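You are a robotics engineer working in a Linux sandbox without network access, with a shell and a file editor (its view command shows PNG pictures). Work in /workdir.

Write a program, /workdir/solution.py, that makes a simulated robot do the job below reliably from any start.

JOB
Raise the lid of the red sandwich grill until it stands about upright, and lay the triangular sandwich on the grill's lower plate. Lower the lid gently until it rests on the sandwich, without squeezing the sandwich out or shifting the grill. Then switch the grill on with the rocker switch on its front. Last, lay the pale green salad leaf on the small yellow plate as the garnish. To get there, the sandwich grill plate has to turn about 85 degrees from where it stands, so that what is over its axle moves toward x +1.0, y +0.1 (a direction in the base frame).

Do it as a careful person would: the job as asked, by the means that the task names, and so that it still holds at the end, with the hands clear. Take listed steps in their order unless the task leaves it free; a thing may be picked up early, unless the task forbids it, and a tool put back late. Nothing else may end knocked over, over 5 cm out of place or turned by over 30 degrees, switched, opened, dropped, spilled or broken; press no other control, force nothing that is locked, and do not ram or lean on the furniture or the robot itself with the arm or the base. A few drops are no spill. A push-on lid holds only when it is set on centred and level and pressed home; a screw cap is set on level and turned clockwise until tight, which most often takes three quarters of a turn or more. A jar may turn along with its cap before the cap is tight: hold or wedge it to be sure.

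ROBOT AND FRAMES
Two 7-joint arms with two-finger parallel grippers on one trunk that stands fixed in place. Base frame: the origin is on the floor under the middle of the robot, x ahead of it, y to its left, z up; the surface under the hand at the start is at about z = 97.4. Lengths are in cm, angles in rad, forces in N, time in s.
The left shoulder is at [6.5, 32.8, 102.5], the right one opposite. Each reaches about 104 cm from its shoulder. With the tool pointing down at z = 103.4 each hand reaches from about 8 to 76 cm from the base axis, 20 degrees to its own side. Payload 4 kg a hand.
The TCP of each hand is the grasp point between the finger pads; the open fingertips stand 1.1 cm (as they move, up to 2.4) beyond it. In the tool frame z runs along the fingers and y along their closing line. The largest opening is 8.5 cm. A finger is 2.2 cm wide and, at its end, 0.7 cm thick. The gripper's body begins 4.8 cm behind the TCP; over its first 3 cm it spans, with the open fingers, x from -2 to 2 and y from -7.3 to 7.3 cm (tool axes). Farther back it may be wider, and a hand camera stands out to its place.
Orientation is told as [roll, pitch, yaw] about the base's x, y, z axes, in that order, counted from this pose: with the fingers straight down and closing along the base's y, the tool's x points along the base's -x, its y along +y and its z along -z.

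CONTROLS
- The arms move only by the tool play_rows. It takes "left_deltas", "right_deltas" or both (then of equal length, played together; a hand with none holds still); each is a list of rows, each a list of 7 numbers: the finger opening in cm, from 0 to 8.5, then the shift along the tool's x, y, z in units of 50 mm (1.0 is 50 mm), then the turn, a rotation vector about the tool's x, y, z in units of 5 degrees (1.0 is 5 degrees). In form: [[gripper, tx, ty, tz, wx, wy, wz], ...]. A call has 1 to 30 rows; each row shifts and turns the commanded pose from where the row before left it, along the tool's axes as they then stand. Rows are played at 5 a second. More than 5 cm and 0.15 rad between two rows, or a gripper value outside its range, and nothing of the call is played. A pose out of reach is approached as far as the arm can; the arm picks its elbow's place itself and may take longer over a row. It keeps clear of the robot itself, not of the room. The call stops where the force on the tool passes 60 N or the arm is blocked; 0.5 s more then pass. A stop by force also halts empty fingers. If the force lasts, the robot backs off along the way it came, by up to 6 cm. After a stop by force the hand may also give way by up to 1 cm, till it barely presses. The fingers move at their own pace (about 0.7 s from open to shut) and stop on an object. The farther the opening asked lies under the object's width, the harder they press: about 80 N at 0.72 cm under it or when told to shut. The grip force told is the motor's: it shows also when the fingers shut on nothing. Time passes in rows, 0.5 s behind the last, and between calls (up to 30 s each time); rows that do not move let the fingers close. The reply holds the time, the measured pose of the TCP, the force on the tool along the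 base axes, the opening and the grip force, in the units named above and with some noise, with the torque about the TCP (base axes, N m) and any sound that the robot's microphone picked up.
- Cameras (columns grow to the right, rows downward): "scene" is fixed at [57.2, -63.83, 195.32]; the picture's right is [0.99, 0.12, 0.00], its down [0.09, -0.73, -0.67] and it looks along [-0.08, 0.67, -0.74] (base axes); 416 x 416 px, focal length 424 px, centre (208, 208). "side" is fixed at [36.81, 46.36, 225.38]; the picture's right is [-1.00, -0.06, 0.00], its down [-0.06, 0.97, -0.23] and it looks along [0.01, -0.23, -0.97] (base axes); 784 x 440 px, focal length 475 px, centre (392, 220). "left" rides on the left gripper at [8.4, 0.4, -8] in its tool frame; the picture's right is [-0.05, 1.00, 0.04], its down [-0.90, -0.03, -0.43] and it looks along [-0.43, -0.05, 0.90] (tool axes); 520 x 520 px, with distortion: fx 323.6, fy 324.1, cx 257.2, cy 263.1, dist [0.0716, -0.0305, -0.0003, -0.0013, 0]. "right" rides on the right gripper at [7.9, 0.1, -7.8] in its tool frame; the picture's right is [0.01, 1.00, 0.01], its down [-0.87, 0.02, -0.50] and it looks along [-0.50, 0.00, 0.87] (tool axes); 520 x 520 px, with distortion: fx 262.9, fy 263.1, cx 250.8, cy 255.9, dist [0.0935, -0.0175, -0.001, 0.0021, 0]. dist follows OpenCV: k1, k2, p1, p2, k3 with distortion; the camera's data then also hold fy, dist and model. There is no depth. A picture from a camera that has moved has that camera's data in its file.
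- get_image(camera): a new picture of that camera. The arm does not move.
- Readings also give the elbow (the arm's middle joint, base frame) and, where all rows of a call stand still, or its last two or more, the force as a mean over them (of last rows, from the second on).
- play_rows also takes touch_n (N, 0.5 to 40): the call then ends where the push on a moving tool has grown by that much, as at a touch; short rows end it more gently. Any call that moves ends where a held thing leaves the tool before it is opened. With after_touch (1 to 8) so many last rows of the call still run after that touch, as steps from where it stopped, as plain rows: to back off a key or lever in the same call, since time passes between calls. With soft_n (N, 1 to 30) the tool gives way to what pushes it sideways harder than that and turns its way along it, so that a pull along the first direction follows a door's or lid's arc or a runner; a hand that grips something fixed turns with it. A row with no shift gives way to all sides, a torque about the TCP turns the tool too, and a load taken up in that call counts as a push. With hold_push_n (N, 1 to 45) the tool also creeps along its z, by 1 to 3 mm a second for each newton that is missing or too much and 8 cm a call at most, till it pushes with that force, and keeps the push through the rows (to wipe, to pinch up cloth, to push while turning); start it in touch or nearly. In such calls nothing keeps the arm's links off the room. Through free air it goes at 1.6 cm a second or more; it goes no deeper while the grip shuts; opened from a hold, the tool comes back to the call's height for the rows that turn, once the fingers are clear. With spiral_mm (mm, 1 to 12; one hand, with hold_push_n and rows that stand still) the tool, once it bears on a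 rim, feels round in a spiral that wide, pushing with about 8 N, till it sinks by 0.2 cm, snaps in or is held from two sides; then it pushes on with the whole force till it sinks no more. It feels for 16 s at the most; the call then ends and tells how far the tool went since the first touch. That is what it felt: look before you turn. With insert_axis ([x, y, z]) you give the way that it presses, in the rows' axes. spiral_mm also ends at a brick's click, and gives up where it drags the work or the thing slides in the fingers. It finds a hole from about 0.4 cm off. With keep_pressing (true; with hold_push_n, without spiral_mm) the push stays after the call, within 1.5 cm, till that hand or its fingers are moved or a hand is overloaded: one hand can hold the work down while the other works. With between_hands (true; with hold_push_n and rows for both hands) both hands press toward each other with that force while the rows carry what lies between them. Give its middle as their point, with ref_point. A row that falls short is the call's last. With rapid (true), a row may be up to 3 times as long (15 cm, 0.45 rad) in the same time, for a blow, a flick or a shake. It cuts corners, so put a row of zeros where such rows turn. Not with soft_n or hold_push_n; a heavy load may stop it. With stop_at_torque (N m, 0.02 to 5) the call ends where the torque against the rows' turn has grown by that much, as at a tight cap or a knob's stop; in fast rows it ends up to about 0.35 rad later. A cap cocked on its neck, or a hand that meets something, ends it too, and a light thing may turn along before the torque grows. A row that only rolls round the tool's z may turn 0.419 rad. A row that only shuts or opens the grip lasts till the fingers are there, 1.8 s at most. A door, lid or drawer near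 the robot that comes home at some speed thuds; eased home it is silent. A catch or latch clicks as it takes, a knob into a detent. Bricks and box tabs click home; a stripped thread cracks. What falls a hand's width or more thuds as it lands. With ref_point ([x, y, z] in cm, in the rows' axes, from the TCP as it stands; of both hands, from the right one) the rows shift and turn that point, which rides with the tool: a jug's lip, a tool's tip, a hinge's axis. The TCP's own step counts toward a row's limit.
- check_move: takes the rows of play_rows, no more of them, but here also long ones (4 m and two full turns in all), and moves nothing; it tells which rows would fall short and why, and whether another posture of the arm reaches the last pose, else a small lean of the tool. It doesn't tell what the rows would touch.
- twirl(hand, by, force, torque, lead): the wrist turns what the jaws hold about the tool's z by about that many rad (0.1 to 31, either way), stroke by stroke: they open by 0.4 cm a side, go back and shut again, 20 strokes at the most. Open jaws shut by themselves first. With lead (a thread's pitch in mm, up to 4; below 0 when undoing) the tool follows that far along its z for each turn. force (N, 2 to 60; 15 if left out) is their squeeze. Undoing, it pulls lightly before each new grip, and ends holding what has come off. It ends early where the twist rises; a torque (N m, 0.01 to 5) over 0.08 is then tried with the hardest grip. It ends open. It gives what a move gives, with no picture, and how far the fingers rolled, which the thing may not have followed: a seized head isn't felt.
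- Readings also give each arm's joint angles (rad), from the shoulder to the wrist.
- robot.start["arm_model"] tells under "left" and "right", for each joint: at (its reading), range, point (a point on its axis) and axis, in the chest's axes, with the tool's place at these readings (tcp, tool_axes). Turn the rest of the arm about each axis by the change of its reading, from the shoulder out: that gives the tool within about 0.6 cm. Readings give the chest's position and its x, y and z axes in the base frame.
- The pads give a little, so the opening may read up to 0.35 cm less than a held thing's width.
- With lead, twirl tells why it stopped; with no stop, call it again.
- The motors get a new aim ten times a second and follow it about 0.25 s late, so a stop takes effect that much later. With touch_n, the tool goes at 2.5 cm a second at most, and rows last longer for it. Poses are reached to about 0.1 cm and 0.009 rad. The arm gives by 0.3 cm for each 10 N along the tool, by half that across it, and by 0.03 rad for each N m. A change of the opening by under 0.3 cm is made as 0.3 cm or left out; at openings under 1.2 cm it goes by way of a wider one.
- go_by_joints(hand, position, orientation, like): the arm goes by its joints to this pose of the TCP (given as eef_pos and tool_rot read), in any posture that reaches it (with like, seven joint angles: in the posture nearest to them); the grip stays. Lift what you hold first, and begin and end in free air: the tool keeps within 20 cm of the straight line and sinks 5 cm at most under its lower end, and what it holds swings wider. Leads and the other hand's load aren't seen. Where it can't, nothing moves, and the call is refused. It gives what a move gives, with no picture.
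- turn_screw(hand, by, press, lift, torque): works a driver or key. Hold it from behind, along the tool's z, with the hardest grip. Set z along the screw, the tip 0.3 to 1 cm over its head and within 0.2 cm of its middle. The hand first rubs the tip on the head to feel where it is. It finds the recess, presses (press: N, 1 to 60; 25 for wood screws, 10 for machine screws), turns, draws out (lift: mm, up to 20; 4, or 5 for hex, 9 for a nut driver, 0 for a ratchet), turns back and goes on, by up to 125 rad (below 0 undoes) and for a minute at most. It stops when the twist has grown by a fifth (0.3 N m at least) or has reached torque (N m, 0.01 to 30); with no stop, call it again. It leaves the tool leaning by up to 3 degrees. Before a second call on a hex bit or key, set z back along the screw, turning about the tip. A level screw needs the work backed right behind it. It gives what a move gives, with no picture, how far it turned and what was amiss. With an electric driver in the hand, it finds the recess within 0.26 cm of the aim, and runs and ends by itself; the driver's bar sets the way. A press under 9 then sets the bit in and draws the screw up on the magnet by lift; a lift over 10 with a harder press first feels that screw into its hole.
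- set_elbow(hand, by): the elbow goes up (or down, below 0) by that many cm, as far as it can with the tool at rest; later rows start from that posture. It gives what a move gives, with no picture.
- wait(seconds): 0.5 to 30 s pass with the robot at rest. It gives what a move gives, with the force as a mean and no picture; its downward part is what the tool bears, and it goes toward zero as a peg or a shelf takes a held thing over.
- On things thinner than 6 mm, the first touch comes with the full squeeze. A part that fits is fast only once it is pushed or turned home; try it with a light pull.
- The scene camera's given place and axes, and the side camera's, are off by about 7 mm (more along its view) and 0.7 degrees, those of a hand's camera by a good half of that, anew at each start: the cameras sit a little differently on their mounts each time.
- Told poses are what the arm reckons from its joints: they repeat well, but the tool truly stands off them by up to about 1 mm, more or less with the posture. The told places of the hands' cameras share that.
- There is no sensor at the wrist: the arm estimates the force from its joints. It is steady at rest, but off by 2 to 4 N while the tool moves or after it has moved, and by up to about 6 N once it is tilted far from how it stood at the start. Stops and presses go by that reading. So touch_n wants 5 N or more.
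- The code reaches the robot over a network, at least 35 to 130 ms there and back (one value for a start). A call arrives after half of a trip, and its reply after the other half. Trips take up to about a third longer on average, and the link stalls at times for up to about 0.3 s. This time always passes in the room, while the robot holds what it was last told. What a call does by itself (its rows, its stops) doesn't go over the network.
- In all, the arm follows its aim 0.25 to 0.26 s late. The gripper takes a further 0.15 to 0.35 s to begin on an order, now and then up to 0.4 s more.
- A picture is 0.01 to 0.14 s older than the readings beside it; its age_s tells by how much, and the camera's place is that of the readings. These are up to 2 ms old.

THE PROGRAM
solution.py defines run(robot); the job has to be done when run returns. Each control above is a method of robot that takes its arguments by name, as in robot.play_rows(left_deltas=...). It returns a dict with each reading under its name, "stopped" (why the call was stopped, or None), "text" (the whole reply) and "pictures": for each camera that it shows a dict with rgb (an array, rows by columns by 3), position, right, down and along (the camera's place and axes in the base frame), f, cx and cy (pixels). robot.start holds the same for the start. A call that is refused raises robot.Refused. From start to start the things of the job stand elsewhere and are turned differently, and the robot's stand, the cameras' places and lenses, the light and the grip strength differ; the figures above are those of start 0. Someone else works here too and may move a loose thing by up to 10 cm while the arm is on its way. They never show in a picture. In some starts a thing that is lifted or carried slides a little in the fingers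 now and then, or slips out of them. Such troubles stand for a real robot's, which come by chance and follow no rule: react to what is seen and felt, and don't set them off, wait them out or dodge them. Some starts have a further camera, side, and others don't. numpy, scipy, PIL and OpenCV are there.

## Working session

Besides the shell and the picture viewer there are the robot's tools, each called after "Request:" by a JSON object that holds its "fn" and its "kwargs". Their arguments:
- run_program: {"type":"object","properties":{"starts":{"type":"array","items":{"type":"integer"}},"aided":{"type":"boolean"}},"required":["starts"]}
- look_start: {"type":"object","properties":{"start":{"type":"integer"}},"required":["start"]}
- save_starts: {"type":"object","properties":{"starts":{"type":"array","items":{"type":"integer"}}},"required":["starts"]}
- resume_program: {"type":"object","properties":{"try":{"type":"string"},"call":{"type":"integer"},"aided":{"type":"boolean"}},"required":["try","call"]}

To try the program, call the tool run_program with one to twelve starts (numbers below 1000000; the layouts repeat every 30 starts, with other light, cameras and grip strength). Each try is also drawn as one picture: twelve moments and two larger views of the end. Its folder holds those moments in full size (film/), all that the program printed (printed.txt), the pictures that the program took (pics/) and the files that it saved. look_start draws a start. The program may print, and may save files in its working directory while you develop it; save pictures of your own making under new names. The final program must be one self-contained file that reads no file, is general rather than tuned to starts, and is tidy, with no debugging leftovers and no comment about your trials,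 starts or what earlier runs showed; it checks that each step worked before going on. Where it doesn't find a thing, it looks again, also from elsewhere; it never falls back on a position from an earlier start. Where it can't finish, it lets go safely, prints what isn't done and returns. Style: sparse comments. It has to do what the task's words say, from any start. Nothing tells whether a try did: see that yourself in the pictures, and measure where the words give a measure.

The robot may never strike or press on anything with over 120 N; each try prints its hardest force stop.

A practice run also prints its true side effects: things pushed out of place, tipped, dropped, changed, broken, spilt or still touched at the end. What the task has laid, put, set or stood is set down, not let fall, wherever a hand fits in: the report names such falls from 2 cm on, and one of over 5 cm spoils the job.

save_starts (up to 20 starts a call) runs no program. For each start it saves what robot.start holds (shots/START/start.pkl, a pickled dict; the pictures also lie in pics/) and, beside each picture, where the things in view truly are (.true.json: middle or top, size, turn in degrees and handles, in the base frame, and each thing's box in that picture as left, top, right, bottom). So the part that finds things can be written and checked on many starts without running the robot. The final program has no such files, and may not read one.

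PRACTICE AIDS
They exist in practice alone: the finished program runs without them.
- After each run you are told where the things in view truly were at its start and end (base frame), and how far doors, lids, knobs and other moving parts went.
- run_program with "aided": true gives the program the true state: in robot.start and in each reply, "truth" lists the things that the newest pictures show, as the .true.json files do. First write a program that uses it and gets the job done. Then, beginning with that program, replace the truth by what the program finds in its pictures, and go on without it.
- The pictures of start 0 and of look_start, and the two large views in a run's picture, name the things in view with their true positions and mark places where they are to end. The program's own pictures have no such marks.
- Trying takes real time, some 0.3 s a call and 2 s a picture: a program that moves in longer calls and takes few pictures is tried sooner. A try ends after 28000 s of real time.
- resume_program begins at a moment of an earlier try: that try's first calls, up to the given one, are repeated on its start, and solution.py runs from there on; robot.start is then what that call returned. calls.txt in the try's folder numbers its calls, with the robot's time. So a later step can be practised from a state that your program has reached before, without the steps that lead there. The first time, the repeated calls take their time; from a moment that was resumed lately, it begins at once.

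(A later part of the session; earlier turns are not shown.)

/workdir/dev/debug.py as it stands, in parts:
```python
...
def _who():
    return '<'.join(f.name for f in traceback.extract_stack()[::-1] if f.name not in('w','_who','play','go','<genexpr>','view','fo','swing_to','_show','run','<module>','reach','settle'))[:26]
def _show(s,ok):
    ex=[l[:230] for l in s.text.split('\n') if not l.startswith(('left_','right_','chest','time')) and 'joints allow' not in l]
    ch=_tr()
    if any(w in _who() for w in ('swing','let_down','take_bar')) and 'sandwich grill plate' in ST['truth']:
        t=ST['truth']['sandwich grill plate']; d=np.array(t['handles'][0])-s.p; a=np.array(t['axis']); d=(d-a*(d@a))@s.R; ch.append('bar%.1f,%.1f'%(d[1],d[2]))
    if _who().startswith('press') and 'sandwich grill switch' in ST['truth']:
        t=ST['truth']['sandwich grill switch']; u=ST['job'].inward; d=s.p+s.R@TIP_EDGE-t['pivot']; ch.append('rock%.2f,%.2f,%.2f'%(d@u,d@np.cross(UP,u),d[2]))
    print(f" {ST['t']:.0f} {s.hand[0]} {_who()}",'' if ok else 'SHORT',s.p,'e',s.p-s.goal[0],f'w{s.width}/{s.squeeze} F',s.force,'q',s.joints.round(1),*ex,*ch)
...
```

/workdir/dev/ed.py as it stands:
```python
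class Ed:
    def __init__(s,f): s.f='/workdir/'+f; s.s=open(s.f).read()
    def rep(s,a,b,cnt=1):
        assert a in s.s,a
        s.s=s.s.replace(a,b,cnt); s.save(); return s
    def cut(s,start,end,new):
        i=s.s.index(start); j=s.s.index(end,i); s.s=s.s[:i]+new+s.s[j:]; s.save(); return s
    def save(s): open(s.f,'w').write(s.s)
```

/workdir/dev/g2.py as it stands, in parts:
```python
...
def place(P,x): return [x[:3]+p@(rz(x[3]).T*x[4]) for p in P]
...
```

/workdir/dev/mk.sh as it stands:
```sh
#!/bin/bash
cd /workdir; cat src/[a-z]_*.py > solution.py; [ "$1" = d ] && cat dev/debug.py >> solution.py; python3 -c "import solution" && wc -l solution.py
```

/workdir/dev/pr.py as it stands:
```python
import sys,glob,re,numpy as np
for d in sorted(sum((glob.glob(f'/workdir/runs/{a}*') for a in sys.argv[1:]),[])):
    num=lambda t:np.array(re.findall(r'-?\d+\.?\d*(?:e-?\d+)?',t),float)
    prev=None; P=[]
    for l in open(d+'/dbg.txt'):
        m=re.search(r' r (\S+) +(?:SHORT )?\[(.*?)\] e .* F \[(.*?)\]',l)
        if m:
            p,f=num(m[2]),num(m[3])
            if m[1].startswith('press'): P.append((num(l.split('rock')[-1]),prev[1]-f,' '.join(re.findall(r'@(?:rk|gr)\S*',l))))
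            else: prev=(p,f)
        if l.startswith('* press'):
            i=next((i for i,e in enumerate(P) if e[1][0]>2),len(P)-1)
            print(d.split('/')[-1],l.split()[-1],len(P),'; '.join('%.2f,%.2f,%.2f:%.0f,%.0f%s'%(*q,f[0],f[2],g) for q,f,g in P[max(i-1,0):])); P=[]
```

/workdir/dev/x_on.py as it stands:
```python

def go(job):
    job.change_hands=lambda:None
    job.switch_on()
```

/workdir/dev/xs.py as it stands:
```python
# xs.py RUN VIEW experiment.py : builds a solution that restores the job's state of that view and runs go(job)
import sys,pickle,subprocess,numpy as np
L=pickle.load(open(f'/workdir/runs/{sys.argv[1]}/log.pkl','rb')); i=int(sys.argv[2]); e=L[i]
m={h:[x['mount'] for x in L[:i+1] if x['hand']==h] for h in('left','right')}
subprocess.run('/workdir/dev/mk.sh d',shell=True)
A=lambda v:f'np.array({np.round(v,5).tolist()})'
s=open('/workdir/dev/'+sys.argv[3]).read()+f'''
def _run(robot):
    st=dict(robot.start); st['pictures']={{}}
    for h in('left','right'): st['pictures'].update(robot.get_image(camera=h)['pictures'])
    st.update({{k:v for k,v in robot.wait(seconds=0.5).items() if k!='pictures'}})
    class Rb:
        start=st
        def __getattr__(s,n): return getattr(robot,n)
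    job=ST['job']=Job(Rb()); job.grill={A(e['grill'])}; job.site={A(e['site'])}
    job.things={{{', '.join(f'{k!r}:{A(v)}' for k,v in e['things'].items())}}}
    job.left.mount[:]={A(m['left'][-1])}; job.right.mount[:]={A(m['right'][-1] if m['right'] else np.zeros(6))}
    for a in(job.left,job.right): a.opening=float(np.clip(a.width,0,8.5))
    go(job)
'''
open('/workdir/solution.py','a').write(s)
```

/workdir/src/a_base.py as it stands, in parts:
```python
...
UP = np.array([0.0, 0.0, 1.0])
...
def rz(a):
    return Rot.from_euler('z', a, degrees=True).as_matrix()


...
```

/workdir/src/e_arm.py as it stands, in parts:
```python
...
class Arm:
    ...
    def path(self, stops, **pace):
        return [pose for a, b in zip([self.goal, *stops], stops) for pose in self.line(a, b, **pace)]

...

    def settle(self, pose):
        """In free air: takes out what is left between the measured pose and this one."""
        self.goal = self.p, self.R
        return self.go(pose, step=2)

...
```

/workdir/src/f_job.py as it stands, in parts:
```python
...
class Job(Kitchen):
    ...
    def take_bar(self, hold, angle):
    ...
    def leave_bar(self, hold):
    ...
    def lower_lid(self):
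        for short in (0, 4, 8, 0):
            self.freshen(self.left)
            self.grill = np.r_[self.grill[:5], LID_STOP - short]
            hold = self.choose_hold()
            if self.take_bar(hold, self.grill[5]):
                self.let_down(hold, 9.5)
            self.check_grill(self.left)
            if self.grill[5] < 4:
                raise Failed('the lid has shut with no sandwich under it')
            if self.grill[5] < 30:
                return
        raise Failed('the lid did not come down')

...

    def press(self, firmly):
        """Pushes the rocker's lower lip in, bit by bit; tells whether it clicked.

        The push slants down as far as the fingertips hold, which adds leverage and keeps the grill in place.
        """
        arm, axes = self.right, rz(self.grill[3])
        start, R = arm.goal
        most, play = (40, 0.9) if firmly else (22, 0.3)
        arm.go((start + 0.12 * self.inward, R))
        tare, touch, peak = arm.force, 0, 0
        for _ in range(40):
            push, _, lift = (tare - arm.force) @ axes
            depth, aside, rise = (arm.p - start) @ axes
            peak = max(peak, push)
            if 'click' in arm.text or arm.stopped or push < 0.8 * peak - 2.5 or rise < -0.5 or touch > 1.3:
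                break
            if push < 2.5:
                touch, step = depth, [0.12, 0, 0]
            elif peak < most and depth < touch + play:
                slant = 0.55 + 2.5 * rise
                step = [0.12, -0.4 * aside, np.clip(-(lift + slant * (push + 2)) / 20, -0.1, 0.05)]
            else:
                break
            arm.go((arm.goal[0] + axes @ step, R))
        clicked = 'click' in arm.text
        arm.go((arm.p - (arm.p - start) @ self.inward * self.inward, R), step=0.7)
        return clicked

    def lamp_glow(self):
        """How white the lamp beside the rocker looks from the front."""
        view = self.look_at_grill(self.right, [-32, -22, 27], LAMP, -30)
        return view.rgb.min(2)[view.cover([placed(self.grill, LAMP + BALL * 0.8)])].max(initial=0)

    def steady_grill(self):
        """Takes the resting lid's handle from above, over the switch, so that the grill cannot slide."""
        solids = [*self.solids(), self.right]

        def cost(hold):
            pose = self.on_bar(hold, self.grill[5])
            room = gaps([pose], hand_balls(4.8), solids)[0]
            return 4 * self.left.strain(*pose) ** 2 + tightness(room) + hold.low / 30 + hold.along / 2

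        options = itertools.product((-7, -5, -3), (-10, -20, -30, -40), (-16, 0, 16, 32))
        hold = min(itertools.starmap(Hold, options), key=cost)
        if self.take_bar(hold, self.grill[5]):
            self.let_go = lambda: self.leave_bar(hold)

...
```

```bash
cd /workdir && python3 dev/pr.py 031; cut -c1-220 runs/031_start6/dbg.txt | head -70
```

```text
031_start6 False 15 -0.58,-0.00,-0.73:1,-1; -0.58,0.03,-0.73:3,-1; -0.58,0.08,-0.78:6,-2; -0.58,0.10,-0.80:8,-3; -0.58,0.09,-0.79:9,-4; -0.57,0.11,-0.83:11,-4@rk-6.4; -0.53,0.12,-1.00:10,-2; -0.60,0.12,-0.99:9,-1; -0.55,0.18,-0.97:10,-1@gr[64.4,13.7,88.8](-88.0,0); -1.67,0.15,-0.93:-1,0@rk-6.9
031_start6 False 22 -0.55,-0.25,-0.66:1,-1; -0.55,-0.24,-0.67:3,-1; -0.56,-0.21,-0.71:4,-3; -0.54,-0.18,-0.76:6,-4; -0.54,-0.18,-0.77:7,-4; -0.51,-0.23,-0.74:7,-2; -0.50,-0.21,-0.75:9,-5@rk-6.4; -0.59,-0.20,-0.77:11,-5; -0.51,-0.10,-0.79:10,-3; -0.51,-0.10,-0.92:12,-3@gr[64.6,13.7,88.8](-88.0,0); -0.57,-0.11,-0.92:12,-1; -0.57,-0.08,-0.89:11,-1@gr[64.8,13.8,88.8](-87.0,0); -0.57,-0.12,-0.88:11,-2; -0.52,-0.10,-0.87:11,-2; -0.56,-0.11,-0.84:12,-1@gr[65.0,13.9,88.8](-87.0,0); -0.53,-0.10,-0.84:14,-2; -0.52,-0.10,-0.85:14,-2; -0.56,-0.13,-0.83:14,-3; -1.46,-0.39,-0.82:-2,-2@rk-6.9
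031_start6 False 20 -0.53,-0.18,-0.43:1,-0; -0.59,-0.21,-0.42:2,0; -0.50,-0.22,-0.41:3,-2; -0.56,-0.18,-0.41:5,-2; -0.56,-0.16,-0.43:6,-3; -0.49,-0.11,-0.45:7,-3; -0.53,-0.09,-0.47:8,-2@gr[65.2,14.1,88.8](-87.0,0); -0.46,-0.07,-0.49:10,-4; -0.52,-0.05,-0.50:10,-3; -0.54,-0.06,-0.49:11,-4; -0.50,-0.05,-0.49:12,-4@gr[65.4,14.1,88.8](-87.0,0); -0.46,-0.05,-0.51:14,-4@rk-6.4; -0.49,-0.05,-0.51:13,-3; -0.53,-0.07,-0.51:14,-5; -0.57,-0.06,-0.52:14,-3; -0.51,-0.06,-0.52:14,-3@gr[65.6,14.2,88.8](-86.0,0); -0.52,-0.05,-0.53:15,-4; -1.33,-0.30,-0.45:-2,-1@rk-6.9 @gr[65.4,14.2,88.8](-87.0,0)
031_start6 False 21 -0.57,-0.11,-0.75:2,-1; -0.54,-0.13,-0.76:4,-2; -0.50,-0.21,-0.87:6,-3; -0.56,-0.18,-0.87:7,-3@gr[65.6,14.3,88.8](-87.0,0); -0.52,-0.15,-0.92:9,-4@rk-6.4; -0.48,-0.14,-0.93:9,-3; -0.56,-0.16,-0.96:10,-2; -0.57,-0.11,-0.91:9,-3; -0.55,-0.10,-0.92:10,-3; -0.47,-0.07,-0.93:12,-4@gr[65.8,14.4,88.8](-87.0,0); -0.52,-0.08,-0.93:13,-3; -0.54,-0.07,-0.90:14,-4; -0.50,-0.07,-0.92:15,-5; -0.53,-0.03,-0.92:16,-3; -0.56,-0.03,-0.94:17,-4@gr[66.0,14.5,88.8](-86.0,0); -0.48,-0.06,-0.96:17,-3; -0.52,-0.04,-0.95:17,-3; -0.57,-0.05,-0.96:18,-4; -1.33,-0.24,-1.02:-2,-2@rk-6.9
 176 r travel<look<look_at_grill<  [ 45.04  -0.99 104.95] e [-0.06 -0.02  0.01] w8.51/0.0 F [-2.1  1.1  0.3] q [-1.5 -0.2 -2.2  1.9  0.4  0.5 -1.5]
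  VIEW 0 look<look_at_grill<lamp_gl
* lamp_glow 29.0
* plan_press (array([48.88,  1.52, 89.22]), 'tilt50 head71 tw174', np.float64(8.1))
* plan_press (array([48.88,  1.52, 89.22]), 'tilt50 head71 tw174', np.float64(8.1))
 178 r grip<switch_on<_run<_run_c  [ 45.04  -0.97 104.95] e [-0.06 -0.    0.01] w0.0/61.8 F [-0.5  0.3  0.2] q [-1.5 -0.2 -2.2  1.9  0.3  0.5 -1.5]
 183 r travel<switch_on<_run<_run  [46.77 -0.79 92.05] e [ 0.14 -0.11 -0.09] w0.0/61.9 F [-0.5  2.  -1.5] q [-2.5 -0.5 -2.6  2.2 -1.7  1.   1.1]
 184 r feel_counter<switch_on<_ru  [49.01  1.51 88.84] e [ 0.13 -0.01  0.01] w0.0/61.4 F [-1.6  1.2 -1. ] q [-2.5 -0.7 -2.6  2.1 -1.8  1.   1.1]
 189 r feel_counter<switch_on<_ru SHORT [49.06  1.45 87.66] e [0. 0. 0.] w0.0/61.8 F [-1.   1.6 -0.5] q [-2.5 -0.7 -2.6  2.1 -1.8  1.1  1.2] stopped in row 21 (right hand): the force on the tool changed by as much as was
 190 r switch_on<_run<_run_code<_  [48.86  1.49 88.78] e [-0.02 -0.03 -0.07] w0.0/61.6 F [-2.1  0.5 -1.7] q [-2.4 -0.7 -2.5  2.1 -1.8  1.   1.1]
 191 r press<switch_on<_run<_run_  [48.96  1.55 88.8 ] e [-0.04  0.03 -0.05] w0.0/61.4 F [-2.3  1.7 -2.2] q [-2.4 -0.7 -2.5  2.1 -1.8  1.   1.1] rock-1.20,0.05,-0.81
 191 r press<switch_on<_run<_run_  [49.1   1.51 88.79] e [-0.02 -0.01 -0.06] w0.0/61.4 F [-2.   0.6 -1.2] q [-2.4 -0.7 -2.5  2.1 -1.8  1.   1.1] rock-1.06,0.01,-0.82
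 192 r press<switch_on<_run<_run_  [49.26  1.48 88.78] e [ 0.02 -0.05 -0.07] w0.0/62.0 F [-2.5  1.6 -0.6] q [-2.4 -0.7 -2.5  2.1 -1.8  1.   1.1] rock-0.90,-0.02,-0.83
 193 r press<switch_on<_run<_run_  [49.31  1.54 88.87] e [-0.05  0.01  0.02] w0.0/61.0 F [-2.7  1.7 -0.1] q [-2.4 -0.7 -2.5  2.1 -1.8  1.   1.1] rock-0.85,0.04,-0.74
 194 r press<switch_on<_run<_run_  [49.45  1.51 88.88] e [-0.03 -0.02  0.03] w0.0/61.8 F [-2.7  1.4  0. ] q [-2.4 -0.7 -2.5  2.1 -1.8  1.   1.1] rock-0.71,0.00,-0.73
 194 r press<switch_on<_run<_run_  [49.58  1.5  88.88] e [-0.02 -0.03  0.03] w0.0/61.6 F [-3.5  1.  -0.6] q [-2.5 -0.7 -2.5  2.1 -1.8  1.   1.1] rock-0.58,-0.00,-0.73
 195 r press<switch_on<_run<_run_  [49.59  1.53 88.88] e [-0.13 -0.01  0.03] w0.0/61.1 F [-5.6  0.9 -0.4] q [-2.5 -0.7 -2.5  2.1 -1.8  1.   1.1] rock-0.58,0.03,-0.73
 196 r press<switch_on<_run<_run_  [49.59  1.58 88.84] e [-0.25  0.04  0.07] w0.0/61.6 F [-7.7  0.   0.7] q [-2.5 -0.7 -2.5  2.1 -1.8  1.   1.1] rock-0.58,0.08,-0.78
 197 r press<switch_on<_run<_run_  [49.6   1.59 88.82] e [-0.36  0.07  0.1 ] w0.0/61.6 F [-10.   -1.2   1.6] q [-2.5 -0.7 -2.5  2.1 -1.8  1.   1.1] rock-0.58,0.10,-0.80
 198 r press<switch_on<_run<_run_  [49.6   1.58 88.82] e [-0.48  0.08  0.14] w0.0/61.9 F [-10.7  -0.5   1.8] q [-2.5 -0.7 -2.5  2.1 -1.8  1.   1.1] rock-0.58,0.09,-0.79
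 198 r press<switch_on<_run<_run_  [49.61  1.6  88.79] e [-0.59  0.11  0.16] w0.0/61.2 F [-13.1  -1.8   2.6] q [-2.5 -0.7 -2.5  2.1 -1.8  1.   1.1] @rk-6.4 rock-0.57,0.11,-0.83
 199 r press<switch_on<_run<_run_  [49.66  1.61 88.62] e [-0.66  0.15  0.01] w0.0/68.3 F [-12.5   0.    0.2] q [-2.5 -0.7 -2.5  2.  -1.8  1.   1.1] rock-0.53,0.12,-1.00
 200 r press<switch_on<_run<_run_  [49.79  1.6  88.63] e [-0.65  0.17 -0.03] w0.0/67.3 F [-11.3   0.6  -0.8] q [-2.5 -0.7 -2.5  2.  -1.7  1.1  1.1] rock-0.60,0.12,-0.99
 201 r press<switch_on<_run<_run_  [49.94  1.57 88.66] e [-0.62  0.16 -0.05] w0.0/68.0 F [-11.8   0.1  -0.3] q [-2.5 -0.7 -2.5  2.  -1.7  1.1  1.1] @gr[64.4,13.7,88.8](-88.0,0) rock-0.55,0.18,-0.97
 202 r press<switch_on<_run<_run_  [48.89  1.54 88.68] e [ 0.01 -0.01  0.02] w0.0/61.1 F [-1.   1.  -1.9] q [-2.4 -0.7 -2.5  2.1 -1.8  1.   1.1] @rk-6.9 rock-1.67,0.15,-0.93
* press False
 203 r switch_on<_run<_run_code<_  [46.65 -0.69 92.2 ] e [ 0.02 -0.01  0.06] w0.0/61.3 F [-0.1  0.8 -1. ] q [-2.4 -0.6 -2.5  2.2 -1.7  1.   1.1]
 208 r travel<look<look_at_grill<  [ 45.19  -0.97 104.6 ] e [ 0.09 -0.    0.03] w0.0/61.7 F [-0.6  1.3 -0.6] q [-1.2 -0.4 -1.7  1.9 -0.4  0.5 -0.9]
  VIEW 1 look<look_at_grill<lamp_gl
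* lamp_glow 25.0
 209 r travel<look<look_at_grill<  [ 45.23   1.54 111.21] e [-0.03 -0.01  0.04] w0.0/62.0 F [-1.2 -0.1 -1.4] q [-1.  -0.4 -1.5  2.  -0.4  0.3 -0.9]
  VIEW 2 look<look_at_grill<check_g
   fit refit_grill< [64.47 13.4  85.56  1.84  0.88 12.7 ] k0.882 m0.92 v0.45 
   fit refit_grill< [64.46 13.4  85.56  1.85  0.88 12.75] k0.882 m0.93 v0.45 
   fit refit_grill< [64.45 13.4  85.56  1.87  0.88 12.84] k0.882 m0.92 v0.45 
 215 r travel<look<look_at_grill<  [ 46.93   5.77 106.54] e [-0.03  0.06 -0.12] w0.0/61.1 F [-1.7  0.7 -2.2] q [-2.2 -0.3 -2.5  1.8 -1.   0.8  2. ]
  VIEW 3 look<look_at_grill<survey<
 219 r travel<look<look_at_grill<  [ 37.63  -5.86 111.42] e [-0.01  0.03  0.04] w0.0/61.2 F [-0.5  2.  -0.8] q [-1.8  0.2 -2.6  2.   0.4  0.7 -0.6]
  VIEW 4 look<look_at_grill<survey<
   fit survey<switc [64.54 13.43 85.56  1.94  0.88 12.73] k0.882 m0.87 v0.30 [-0.    0.23  0.03 -0.14 -0.05  0.09]
* plan_press (array([49.58,  1.19, 88.85]), 'tilt50 head67 tw174', np.float64(8.4))
* plan_press (array([49.58,  1.19, 88.85]), 'tilt50 head67 tw174', np.float64(8.4))
 220 r grip<switch_on<_run<_run_c  [ 37.63  -5.87 111.42] e [-0.01  0.02  0.04] w0.0/61.1 F [-1.3  2.1 -0.1] q [-1.8  0.2 -2.6  2.   0.4  0.7 -0.6]
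 224 r travel<switch_on<_run<_run  [47.07 -0.95 91.74] e [-0.11  0.03 -0.04] w0.0/61.4 F [-3.4  2.1 -1.7] q [-0.4  0.8 -1.1  2.2 -0.4 -0.1  0. ]
 225 r feel_counter<switch_on<_ru  [49.52  1.22 88.44] e [-0.06  0.03 -0.06] w0.0/61.3 F [-2.6  1.3 -1.3] q [-0.3  0.9 -1.   2.1 -0.3 -0.2  0. ]
 228 r feel_counter<switch_on<_ru SHORT [49.5   1.17 87.79] e [0. 0. 0.] w0.0/60.6 F [-1.9  1.4 -0.1] q [-0.3  0.9 -1.   2.1 -0.3 -0.2  0. ] stopped in row 14 (right hand): the force on the tool changed by as much as was
 229 r switch_on<_run<_run_code<_  [49.51  1.22 88.88] e [-0.07  0.03 -0.06] w0.0/61.2 F [-3.   1.3 -2.1] q [-0.3  0.9 -1.   2.1 -0.3 -0.2  0. ]
 230 l grip<take_bar<steady_grill  [ 32.06  49.99 123.11] e [0. 0. 0.] w4.8/0.0 F [ 1.2  0.1 -0.2] q [-0.3 -0.2  0.3  1.5  0.   1.5  0.4] bar3.6,27.0
 235 l travel<take_bar<steady_gri  [ 47.14   7.71 105.3 ] e [-0.11  0.09  0.12] w4.8/0.0 F [ 1.5 -0.1 -0.7] q [ 0.3  0.2 -0.3  1.6  0.1  1.   1. ] bar0.1,5.9
 236 l take_bar<steady_grill<swit  [ 47.18   7.61 105.26] e [-0.07 -0.01  0.08] w4.8/0.1 F [ 1.3  0.3 -0.9] q [ 0.3  0.2 -0.3  1.6  0.1  1.   1. ] bar0.2,5.9
 238 l take_bar<steady_grill<swit  [ 48.4    6.72 100.34] e [ 0.04 -0.07 -0.04] w4.8/0.0 F [1.7 0.1 0.5] q [ 0.3  0.3 -0.3  1.7  0.1  0.9  0.9] bar0.3,0.9
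 239 l grip<take_bar<steady_grill  [ 48.25   6.76 100.33] e [-0.11 -0.03 -0.05] w2.05/15.5 F [-0.7  0.7  0.1] q [ 0.3  0.3 -0.3  1.7  0.1  0.9  0.9] bar0.1,0.8
* take_bar True
* steady_grill None
 240 r press<switch_on<_run<_run_  [49.67  1.2  88.87] e [-0.03  0.01 -0.07] w0.0/60.6 F [-2.4  1.1 -0.3] q [-0.3  0.9 -1.   2.1 -0.3 -0.2  0. ] rock-0.79,-0.26,-0.68
 241 r press<switch_on<_run<_run_  [49.81  1.16 88.87] e [-0.01 -0.03 -0.07] w0.0/61.3 F [-2.3  1.8 -0.8] q [-0.3  0.9 -1.   2.1 -0.3 -0.2  0. ] rock-0.65,-0.30,-0.68
 242 r press<switch_on<_run<_run_  [49.88  1.21 88.88] e [-0.06  0.01 -0.06] w0.0/60.8 F [-1.7  1.4 -1.4] q [-0.3  0.9 -1.   2.1 -0.3 -0.2  0. ] rock-0.58,-0.26,-0.67
 242 r press<switch_on<_run<_run_  [49.91  1.21 88.89] e [-0.15  0.01 -0.05] w0.0/60.9 F [-3.8  2.1 -1.4] q [-0.3  0.9 -1.   2.1 -0.3 -0.2  0. ] rock-0.55,-0.25,-0.66
 243 r press<switch_on<_run<_run_  [49.92  1.22 88.89] e [-0.26  0.01 -0.05] w0.0/61.1 F [-5.8  0.6 -0.7] q [-0.3  0.9 -1.   2.1 -0.3 -0.2  0. ] rock-0.55,-0.24,-0.67
 244 r press<switch_on<_run<_run_  [49.92  1.24 88.85] e [-0.38  0.04  0.01] w0.0/60.5 F [-7.1  0.1  1. ] q [-0.3  0.9 -1.   2.1 -0.3 -0.2  0. ] rock-0.56,-0.21,-0.71
 245 r press<switch_on<_run<_run_  [49.94  1.27 88.8 ] e [-0.48  0.08 -0.  ] w0.0/60.9 F [-8.9 -0.4  1.7] q [-0.3  0.9 -1.   2.1 -0.3 -0.1  0. ] rock-0.54,-0.18,-0.76
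 246 r press<switch_on<_run<_run_  [49.94  1.27 88.79] e [-0.6   0.1  -0.03] w0.0/61.7 F [-9.6  0.4  2. ] q [-0.3  0.9 -1.   2.1 -0.3 -0.1  0. ] rock-0.54,-0.18,-0.77
 246 r press<switch_on<_run<_run_  [49.98  1.22 88.83] e [-0.68  0.08 -0.03] w0.0/61.0 F [-9.9  0.9  0.3] q [-0.3  0.9 -1.   2.1 -0.3 -0.1  0. ] rock-0.51,-0.23,-0.74
 247 r press<switch_on<_run<_run_  [49.99  1.23 88.82] e [-0.79  0.09  0.06] w0.0/62.8 F [-12.3  -0.9   2.9] q [-0.3  0.9 -1.   2.1 -0.3 -0.1  0. ] @rk-6.4 rock-0.50,-0.21,-0.75
 248 r press<switch_on<_run<_run_  [50.01  1.23 88.8 ] e [-0.9   0.1   0.02] w0.0/67.8 F [-14.   -0.8   2.9] q [-0.3  0.9 -1.   2.1 -0.3 -0.1  0. ] rock-0.59,-0.20,-0.77
 249 r press<switch_on<_run<_run_  [50.09  1.24 88.78] e [-0.94  0.12 -0.03] w0.0/61.4 F [-13.   -0.4   1. ] q [-0.3  0.9 -1.   2.1 -0.3 -0.1  0. ] rock-0.51,-0.10,-0.79
 249 r press<switch_on<_run<_run_  [50.19  1.24 88.66] e [-0.96  0.13 -0.12] w0.0/67.8 F [-15.   -0.7   1.3] q [-0.3  0.9 -1.   2.1 -0.3 -0.1  0. ] @gr[64.6,13.7,88.8](-88.0,0) rock-0.51,-0.10,-0.92
 250 r press<switch_on<_run<_run_  [50.23  1.23 88.66] e [-1.04  0.13 -0.17] w0.0/67.3 F [-14.7  -0.4  -0.8] q [-0.3  0.9 -1.   2.1 -0.3 -0.1  0. ] rock-0.57,-0.11,-0.92
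 251 r press<switch_on<_run<_run_  [50.43  1.26 88.69] e [-0.96  0.16 -0.19] w0.0/68.0 F [-14.1   0.5  -0.9] q [-0.3  0.9 -1.   2.1 -0.3 -0.1  0. ] @sw[62.3,13.0,93.0](None,None) @gr[64.8,13.8,88.8](-87.0,0) rock-0.57,-0
 252 r press<switch_on<_run<_run_  [50.53  1.31 88.7 ] e [-0.98  0.23 -0.21] w0.0/68.0 F [-13.9   1.6  -0.6] q [-0.3  0.9 -1.   2.1 -0.3 -0.1  0. ] rock-0.57,-0.12,-0.88
```

View /workdir/runs/031_start6/film.png

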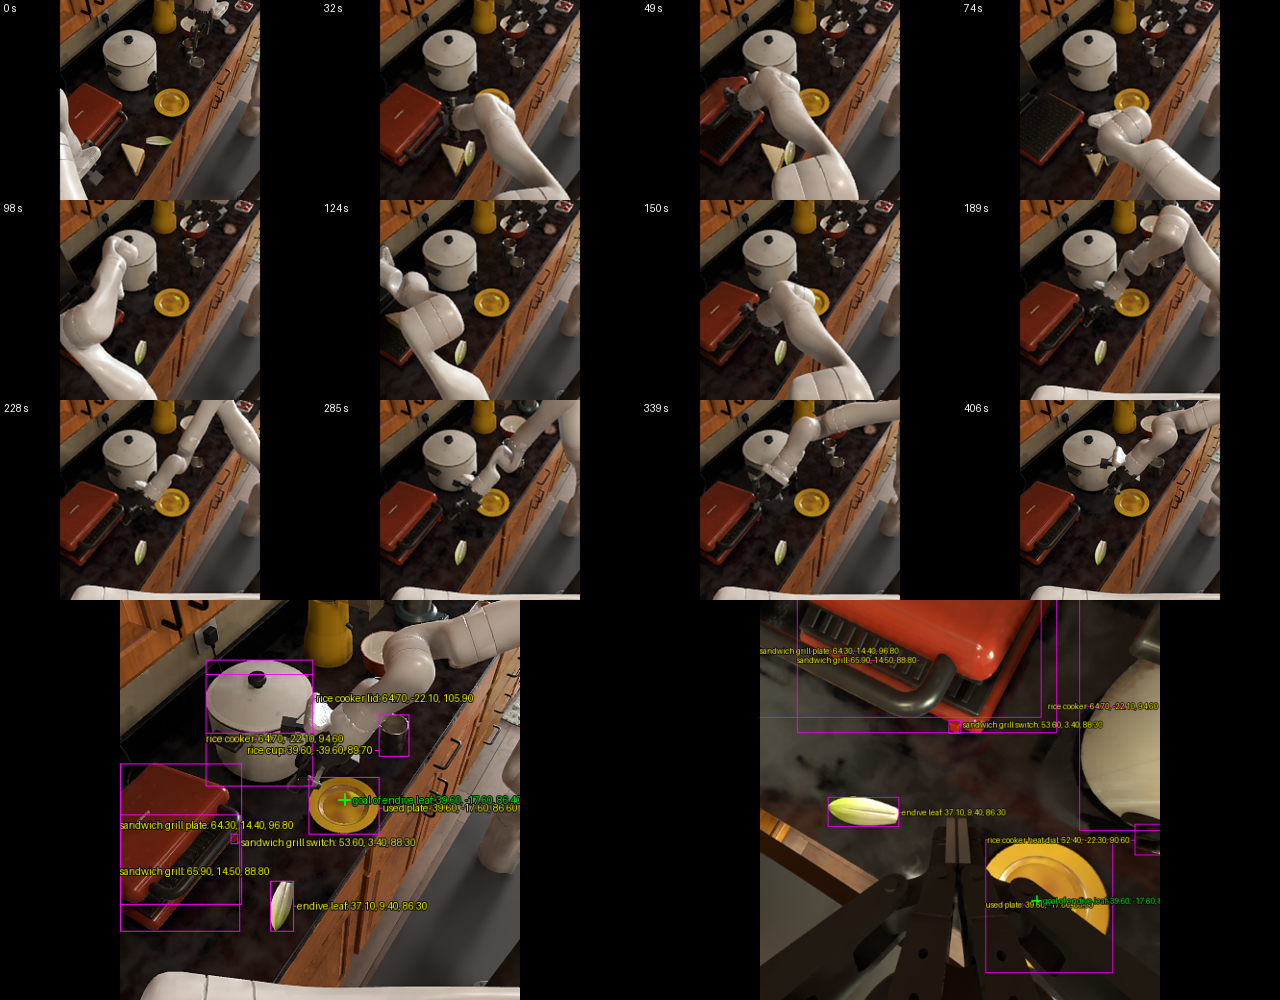

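```bash
cd /workdir && python3 - <<'E'
import sys; sys.path.insert(0,'dev')
from ed import Ed
e=Ed('src/f_job.py')
e.rep('''        tare, touch, peak = arm.force, 0, 0
''','''        tare, slack, touch, peak = arm.force, self.left.force, 0, 0
''')
e.rep('''                step = [0.12, -0.4 * aside, np.clip(-(lift + slant * (push + 2)) / 20, -0.1, 0.05)]
''','''                step = [0.12, -0.4 * aside, np.clip(-(lift + slant * (push + 2)) / 20, -0.1, 0.05)]
                if firmly:
                    self.hold_against(push, slack)
''')
e.rep('''        arm.go((arm.p - (arm.p - start) @ self.inward * self.inward, R), step=0.7)
        return clicked
''','''        for share in (1 / 3, 1 / 2, 1) if firmly else ():
            self.left.go((self.left.goal[0] + share * (rest - self.left.goal[0]), self.left.goal[1]))
            arm.go((arm.goal[0] + share * (arm.p - arm.goal[0]), R))
        arm.go((arm.p - (arm.p - start) @ self.inward * self.inward, R), step=0.7)
        return clicked

    def hold_against(self, push, slack):
        """Pulls on the handle, straight away from the hinge, about as hard as the other hand pushes."""
        arm, outward = self.left, self.outward(self.grill[5])
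        pull = (slack - arm.force) @ outward
        arm.go((arm.goal[0] + np.clip((push - pull) / 25, -0.1, 0.25) * outward, arm.goal[1]))
''')
e.rep('''        start, R = arm.goal
        most''','''        (start, R), rest = arm.goal, self.left.goal[0]
        most''')
d=Ed('dev/debug.py')
d.rep("('swing','let_down','take_bar')","('swing','let_down','take_bar','hold_ag')")
d.rep("ch.append('rock%.2f,%.2f,%.2f'%(d@u,d@np.cross(UP,u),d[2]))","ch.append('a%.1f rock%.2f,%.2f,%.2f'%(t['now'],d@u,d@np.cross(UP,u),d[2]))")
E
dev/mk.sh && python3 dev/smoke.py && python3 dev/xs.py 030_start6 15 x_on.py
```

```text
1297 solution.py
Stopped: the leaf did not get onto the plate. Not done: laying the leaf on the plate.
calls 168
1370 solution.py
```

Request:
{"fn": "resume_program", "kwargs": {"try": "030_start6", "call": 86, "aided": true}}

```text
start 6: the program ran to its end; ended at 286 s after 92 calls; force stops 0; side effects: none; picture: runs/032_start6/film.png
truly, at the start (base frame, cm): sandwich grill plate middle [62.0, 13.6, 94.4], turned to -0.0 degrees (shut 0.0, open 100.0); sandwich middle [36.9, 12.4, 87.8], turned 152.0 degrees; sandwich grill switch middle [51.5, 3.0, 88.3], turned to -7.0 degrees (shut -7.0, open 7.0); endive leaf middle [33.9, 1.7, 86.3], turned 121.0 degrees; used plate middle [39.6, -17.6, 86.6], turned -32.0 degrees; toaster oven temperature dial middle [51.9, 43.3, 103.8], turned to 0.0 degrees (shut 0.0, open 270.0); rice cup middle [39.6, -39.6, 89.7], turned -51.0 degrees; toaster oven timer dial middle [51.9, 43.3, 94.5], turned to 0.0 degrees (shut 0.0, open 270.0); rice cooker heat dial middle [52.4, -22.3, 90.6], turned to 210.0 degrees (shut 210.0, open 0.0); popping corn cup middle [49.2, -49.4, 89.7],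 turned -139.0 degrees; rice cooker lid middle [64.7, -22.1, 105.9], turned -89.0 degrees; rice cooker middle [64.7, -22.1, 94.6], turned -89.0 degrees; toaster oven door middle [52.8, 64.0, 99.2], turned to -0.0 degrees (shut 0.0, open 88.0); sandwich grill middle [64.2, 13.6, 88.8], turned -89.0 degrees; can cupboard drawer middle [47.9, 28.8, 72.1], slid to 0.0 (shut 0.0, open 38.3); popcorn bowl middle [54.8, -64.3, 89.7], turned -120.0 degrees
truly, at the end (base frame, cm): sandwich grill plate middle [63.1, 13.8, 97.0], turned to 11.4 degrees (shut 0.0, open 100.0); sandwich grill switch middle [52.3, 2.8, 88.3], turned to 7.0 degrees (shut -7.0, open 7.0); endive leaf middle [37.1, 9.4, 86.3], turned 23.0 degrees; used plate middle [39.6, -17.6, 86.6], turned -32.0 degrees; rice cooker heat dial middle [52.4, -22.3, 90.6], turned to 210.0 degrees (shut 210.0, open 0.0); rice cooker lid middle [64.7, -22.1, 105.9], turned -89.0 degrees; toaster oven temperature dial middle [51.9, 43.3, 103.8], turned to 0.0 degrees (shut 0.0, open 270.0); sandwich grill middle [64.6, 13.8, 88.8], turned -87.0 degrees; rice cooker middle [64.7, -22.1, 94.6], turned -89.0 degrees; toaster oven door middle [52.8, 64.0, 99.2], turned to -0.0 degrees (shut 0.0, open 88.0); toaster oven timer dial middle [51.9, 43.3, 94.5], turned to 0.0 degrees (shut 0.0, open 270.0); sandwich grill cord middle [83.2, 4.2, 89.5]; bread roll middle [37.2, 70.3, 88.2], turned -145.0 degrees; rice cup middle [39.6, -39.6, 89.7], turned -51.0 degrees; grocery carton middle [67.0, -3.6, 142.2], turned -86.0 degrees; can cupboard drawer middle [47.9, 28.8, 72.1], slid to 0.0 (shut 0.0, open 38.3)
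truly, parts that move: sandwich grill plate turns from 0 (shut) to 100 (open) degrees: -0 at the start, -0 to 12.2 on the way, 11.4 at the end; sandwich grill switch turns from -7 (shut) to 7 (open) degrees: -7 at the start, -7 to 7 on the way, 7 at the end; toaster oven temperature dial turns from 0 (shut) to 270 (open) degrees: 0 at the start, 0 to 0 on the way, 0 at the end; toaster oven timer dial turns from 0 (shut) to 270 (open) degrees: 0 at the start, 0 to 0 on the way, 0 at the end; rice cooker heat dial turns from 210 (shut) to 0 (open) degrees: 210 at the start, 210 to 210 on the way, 210 at the end; toaster oven door turns from 0 (shut) to 88 (open) degrees: -0 at the start, -0 to -0 on the way, -0 at the end; can cupboard drawer slides from 0 (shut) to 383 (open) mm: 0 at the start, 0 to 0 on the way, 0 at the end
```

```bash
cd /workdir && grep -E "press<|hold_ag|^\* (press|lamp|take)" runs/032_start6/dbg.txt | sed -E 's/q \[[^]]*\]//; s/<switch_on\S*//; s/ +/ /g' | cut -c1-190 | head -90
```

```text
* lamp_glow 32.0
 190 r press [48.93 1.56 88.9 ] e [-0.07 0.04 0.04] w0.0/41.8 F [-1.9 1.7 -2. ] a-7.0 rock-1.23,0.07,-0.70
 191 r press [49.07 1.55 88.86] e [-0.05 0.03 0. ] w0.0/42.3 F [-1.3 1.1 -1.2] a-7.0 rock-1.09,0.06,-0.74
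 192 r press [49.25 1.54 88.88] e [0.01 0.01 0.02] w0.0/42.6 F [-2.5 2.8 -0.7] a-7.0 rock-0.91,0.05,-0.72
 193 r press [49.32 1.59 88.87] e [-0.04 0.06 0.01] w0.0/42.3 F [-2.3 1. -0.3] a-7.0 rock-0.84,0.10,-0.73
 194 r press [49.46 1.55 88.86] e [-0.02 0.02 0. ] w0.0/42.4 F [-2.4 1.1 -0.1] a-7.0 rock-0.70,0.05,-0.74
 194 r press [49.56 1.54 88.83] e [-0.04 0.01 -0.03] w0.0/41.9 F [-3.7 0.8 -0.6] a-7.0 rock-0.60,0.04,-0.77
 195 r press [49.56 1.55 88.83] e [-0.16 0.01 -0.03] w0.0/41.8 F [-5.5 0.2 -0.4] a-6.9 rock-0.59,0.05,-0.77
 196 r press [49.57 1.55 88.83] e [-0.27 0.02 0.03] w0.0/42.3 F [-7.8 -0.3 0.2] a-6.8 rock-0.59,0.05,-0.78
 197 r press [49.57 1.57 88.79] e [-0.39 0.04 0.07] w0.0/42.3 F [-9.5 -1.8 1.9] a-6.7 rock-0.59,0.07,-0.82
 198 r press [49.59 1.62 88.76] e [-0.49 0.11 0.02] w0.0/42.5 F [-11.8 -2.6 2.7] @rk-6.5 a-6.5 rock-0.58,0.13,-0.85
 198 r press [49.6 1.62 88.75] e [-0.6 0.14 -0.04] w0.0/42.4 F [-12.2 -1.8 1.6] a-6.5 rock-0.57,0.13,-0.86
 199 r press [49.67 1.61 88.76] e [-0.65 0.16 -0.03] w0.0/42.0 F [-13.1 -1.3 0.8] a-6.4 rock-0.60,0.12,-0.85
 200 r press [49.77 1.58 88.76] e [-0.67 0.16 0.03] w0.0/42.1 F [-11.9 -0.2 0.2] a-6.5 rock-0.61,0.09,-0.85
 201 r press [49.83 1.57 88.77] e [-0.73 0.17 0.11] w0.0/67.9 F [-14.4 -2. 1.7] a-6.3 rock-0.55,0.08,-0.84
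 202 r press [49.96 1.59 88.62] e [-0.72 0.2 0.02] w0.0/67.1 F [-13.4 -0.5 0.4] @gr[64.4,13.7,88.8](-88.0,0) a-6.4 rock-0.52,0.21,-0.99
 203 r press [48.93 1.54 88.62] e [ 0.05 -0.03 0. ] w0.0/42.8 F [-1.5 1.5 -1.6] a-6.9 rock-1.62,0.15,-0.98
* press False
* lamp_glow 29.0
* take_bar True
 241 r press [49.69 1.2 88.96] e [-0.05 -0.01 0.02] w0.0/42.4 F [-1.8 0.6 -0.8] a-7.0 rock-0.77,-0.26,-0.59
 242 r press [49.79 1.23 88.98] e [-0.07 0.02 0.04] w0.0/42.4 F [-1.5 0.6 -0.9] a-7.0 rock-0.67,-0.23,-0.57
 242 r press [49.89 1.21 88.86] e [-0.09 -0.01 -0.08] w0.0/42.0 F [-2.5 0.7 -0.9] a-7.0 rock-0.58,-0.25,-0.70
 243 r press [49.91 1.25 88.96] e [-0.19 0.03 0.02] w0.0/41.7 F [-3.8 1.3 -1.2] a-6.9 rock-0.56,-0.21,-0.60
 244 r press [49.92 1.26 88.96] e [-0.3 0.04 0.02] w0.0/42.4 F [-5.7 0.5 -1.7] a-6.9 rock-0.55,-0.20,-0.60
 245 l hold_against<press<switch_ [ 48.19 6.76 100.46] e [-0.07 -0.04 0.01] w2.05/16.3 F [ 0.6 -0.8 0.1] bar0.0,1.0
 246 r press [49.91 1.29 88.91] e [-0.43 0.08 0.07] w0.0/42.1 F [-8. 0.4 0.4] a-6.7 rock-0.57,-0.16,-0.65
 246 l hold_against<press<switch_ [ 48.21 6.77 100.52] e [ 0.04 -0.02 0.05] w2.05/16.1 F [ 3. -2.6 -0.1] bar0.1,0.9
 247 r press [49.93 1.32 88.79] e [-0.53 0.14 0.05] w0.0/42.0 F [-9.7 0.6 2.1] a-6.6 rock-0.55,-0.13,-0.77
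 248 l hold_against<press<switch_ [ 48.19 6.77 100.48] e [ 0.08 -0.02 -0.01] w2.05/16.1 F [ 4.1 -1.6 0.2] bar0.1,1.0
 249 r press [49.94 1.32 88.79] e [-0.65 0.18 -0. ] w0.0/42.1 F [-9.7 1.7 0.3] @rk-6.5 a-6.5 rock-0.55,-0.12,-0.78
 250 l hold_against<press<switch_ [ 48.19 6.77 100.48] e [ 0.1 -0.02 -0.02] w2.05/16.4 F [ 4.2 -1.6 0.3] bar0.1,1.0
 250 r press [49.94 1.31 88.79] e [-0.77 0.2 0.02] w0.0/42.2 F [-10.5 0.8 2. ] a-6.4 rock-0.55,-0.12,-0.77
 251 l hold_against<press<switch_ [ 48.2 6.77 100.51] e [ 0.16 -0.02 0. ] w2.05/16.1 F [ 6.2 -1.3 0.3] bar0.1,1.0
 252 r press [49.95 1.31 88.79] e [-0.88 0.24 -0.03] w0.0/41.9 F [-11.7 -0.3 1.6] a-6.4 rock-0.55,-0.12,-0.78
 253 l hold_against<press<switch_ [ 48.2 6.77 100.52] e [ 0.19 -0.02 0. ] w2.05/16.4 F [ 6.1 -1.3 0.3] bar0.1,0.9
 254 r press [49.96 1.3 88.79] e [-0.99 0.26 -0.05] w0.0/67.7 F [-13.5 -0.6 1.6] a-6.3 rock-0.54,-0.13,-0.78
 254 l hold_against<press<switch_ [ 48.24 6.77 100.54] e [ 0.32 -0.01 -0. ] w2.05/15.9 F [ 8. -2. -0.5] bar0.1,0.9
 255 r press [49.97 1.3 88.79] e [-1.1 0.29 -0.06] w0.0/67.6 F [-14.8 -0.8 2.5] a-6.2 rock-0.54,-0.13,-0.78
 256 l hold_against<press<switch_ [ 48.24 6.77 100.55] e [ 0.39 -0.01 -0.01] w2.05/16.0 F [ 8. -2. -0.5] bar0.1,0.9
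 257 r press [49.97 1.29 88.8 ] e [-1.22 0.31 -0.09] w0.0/67.6 F [-14.7 0.6 0.6] a-6.2 rock-0.54,-0.13,-0.78
 258 l hold_against<press<switch_ [ 48.24 6.77 100.59] e [ 0.46 -0.01 0.01] w2.05/16.3 F [10.8 -2.8 -1.6] bar0.1,1.0
 258 r press [49.98 1.29 88.79] e [-1.33 0.34 -0.02] w0.0/68.4 F [-16.6 0.1 2.6] a-6.1 rock-0.54,-0.12,-0.78
 259 l hold_against<press<switch_ [ 48.23 6.77 100.55] e [ 0.47 -0.01 -0.04] w2.05/16.3 F [11. -2.7 -1.1] bar0.1,0.9
 260 r press [49.98 1.27 88.8 ] e [-1.45 0.34 -0.05] w0.0/67.3 F [-18.6 -0.2 3.1] @rk-6.0 a-6.0 rock-0.54,-0.14,-0.77
 261 l hold_against<press<switch_ [ 48.24 6.77 100.58] e [ 0.58 -0. -0.03] w2.05/16.2 F [12.9 -2.3 -2. ] bar0.1,1.0
 262 r press [50.02 1.27 88.8 ] e [-1.53 0.36 -0.06] w0.0/67.9 F [-20.2 -0.2 4. ] a-5.9 rock-0.51,-0.14,-0.78
 262 l hold_against<press<switch_ [ 48.23 6.76 100.61] e [ 0.65 -0.01 -0.03] w2.05/16.3 F [15.7 -3.5 -2.7] bar0.1,1.0
 263 r press [50.09 1.26 88.81] e [-1.59 0.37 -0.1 ] w0.0/68.1 F [-20.9 0.2 1.9] a-5.9 rock-0.54,-0.15,-0.77
 264 l hold_against<press<switch_ [ 48.34 6.76 100.61] e [ 0.76 -0.01 -0.03] w2.05/16.0 F [18.1 -3.6 -3.4] bar0.1,1.0
 265 r press [50.17 1.27 88.77] e [-1.63 0.39 -0.04] w0.0/67.9 F [-21.3 -0.3 3.4] a-5.8 rock-0.56,-0.14,-0.81
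 266 l hold_against<press<switch_ [ 48.34 6.76 100.57] e [ 0.67 -0.02 -0.04] w2.05/16.3 F [16. -3.4 -4.7] bar0.1,1.0
 267 r press [50.46 1.23 88.63] e [-1.46 0.36 -0.23] w0.0/42.0 F [-20.4 1.7 -0.8] heard: click @rk7.0 @gr[64.6,13.8,88.8](-87.0,0) a7.0 rock-0.37,-0.19,-0.95
 267 l press [ 48.49 6.73 100.59] e [ 0.58 -0.05 0.05] w2.05/16.8 F [12.9 -3.1 -2.6] a7.0 rock-3.38,2.58,10.26
 268 r press [50.53 1.24 88.6 ] e [-0.9 0.25 -0.19] w0.0/41.8 F [-13.7 2.3 -3.7] a7.0 rock-0.38,-0.19,-0.97
 269 l press [ 48.49 6.73 100.56] e [ 0.33 -0.06 0.08] w2.08/15.9 F [ 9.9 -2.9 -2. ] a7.0 rock-3.39,2.58,10.23
 270 r press [50.49 1.26 88.59] e [-0.49 0.15 -0.1 ] w0.0/42.3 F [-7.8 1.8 -1.7] a7.0 rock-0.40,-0.19,-0.97
 270 l press [ 48.45 6.71 100.48] e [ 0.04 -0.09 0.07] w2.08/16.5 F [ 4.5 -1.1 0.1] a7.0 rock-3.44,2.56,10.15
 271 r press [50.47 1.24 88.59] e [-0.02 -0.02 0. ] w0.0/42.0 F [-4.1 1.8 -1.6] a7.0 rock-0.40,-0.22,-0.96
 272 r press [49.62 1.23 88.58] e [-0. 0.02 -0.01] w0.0/42.2 F [-2.2 1.7 -1.5] a7.0 rock-1.24,-0.21,-0.97
* press True
* lamp_glow 189.0
```

```bash
cd /workdir && python3 - <<'E'
import sys; sys.path.insert(0,'dev')
from ed import Ed
e=Ed('src/f_job.py')
e.cut('    def press(self, firmly):','    def lamp_glow(self):','''    def press(self, braced):
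        """Pushes the rocker's lower lip in, bit by bit, until it clicks or the grill begins to slide.

        The push slants down as far as the fingertips hold, which adds leverage and keeps the grill
        in place. If `braced`, the other hand pulls as hard on the handle, straight away from the hinge.
        """
        arm, other = self.right, self.left
        axes, outward = rz(self.grill[3]), self.outward(self.grill[5])
        start, rest = arm.goal[0], other.goal[0]
        most, play = (44, 0.9) if braced else (22, 0.2)
        arm.nudge(0.12 * self.inward)
        tare, other_tare, touch, peak = arm.force, other.force, 0, 0
        for _ in range(45):
            push, _, lift = (tare - arm.force) @ axes
            depth, aside, rise = (arm.p - start) @ axes
            peak = max(peak, push)
            if 'click' in arm.text or arm.stopped or push < 0.8 * peak - 2.5 or rise < -0.5 or touch > 1.3:
                break
            if push < 2.5:
                touch, step = depth, [0.12, 0, 0]
            elif peak < most and depth < touch + play:
                slant = 0.55 + 2.5 * rise
                step = [0.12, -0.4 * aside, np.clip(-(lift + slant * (push + 2)) / 20, -0.1, 0.05)]
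                if braced:
                    pull = (other_tare - other.force) @ outward
                    other.nudge(np.clip((push - pull) / 25, -0.1, 0.25) * outward)
            else:
                break
            arm.nudge(axes @ step)
            if 'click' in other.text:
                break
        clicked = 'click' in arm.text + other.text
        for share in (1 / 3, 1 / 2, 1) if braced else ():
            other.nudge(share * (rest - other.goal[0]))
            arm.nudge(share * (arm.p - arm.goal[0]))
        arm.go((arm.p - (arm.p - start) @ self.inward * self.inward, arm.goal[1]), step=0.7)
        return clicked

''')
e.rep('''        """Takes the resting lid's handle from above, over the switch, so that the grill cannot slide."""''','''        """Takes the resting lid's handle from above, over the switch; tells whether it has it."""''')
e.rep('''        if self.take_bar(hold, self.grill[5]):
            self.let_go = lambda: self.leave_bar(hold)
''','''        if self.take_bar(hold, self.grill[5]):
            self.let_go = lambda: self.leave_bar(hold)
        return self.let_go is not None
''')
e.rep("(-7, -5, -3), (-10","(-7.5, -5, -3), (-10")
e.rep('''                if firmly:
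                    self.steady_grill()
                clicked = ready and self.press(firmly)
''','''                clicked = ready and self.press(braced=firmly and self.steady_grill())
''')
Ed('src/e_arm.py').rep('''    def settle(self, pose):''','''    def nudge(self, shift):
        return self.go((self.goal[0] + shift, self.goal[1]))

    def settle(self, pose):''')
Ed('dev/debug.py').rep("'reach','settle')","'reach','settle','nudge')").rep("if _who().startswith('press') and","if _who().startswith('press') and s.hand=='right' and")
E
dev/mk.sh && python3 dev/smoke.py && dev/mk.sh d
```

```text
1298 solution.py
Stopped: the leaf did not get onto the plate. Not done: laying the leaf on the plate.
calls 168
1371 solution.py
```

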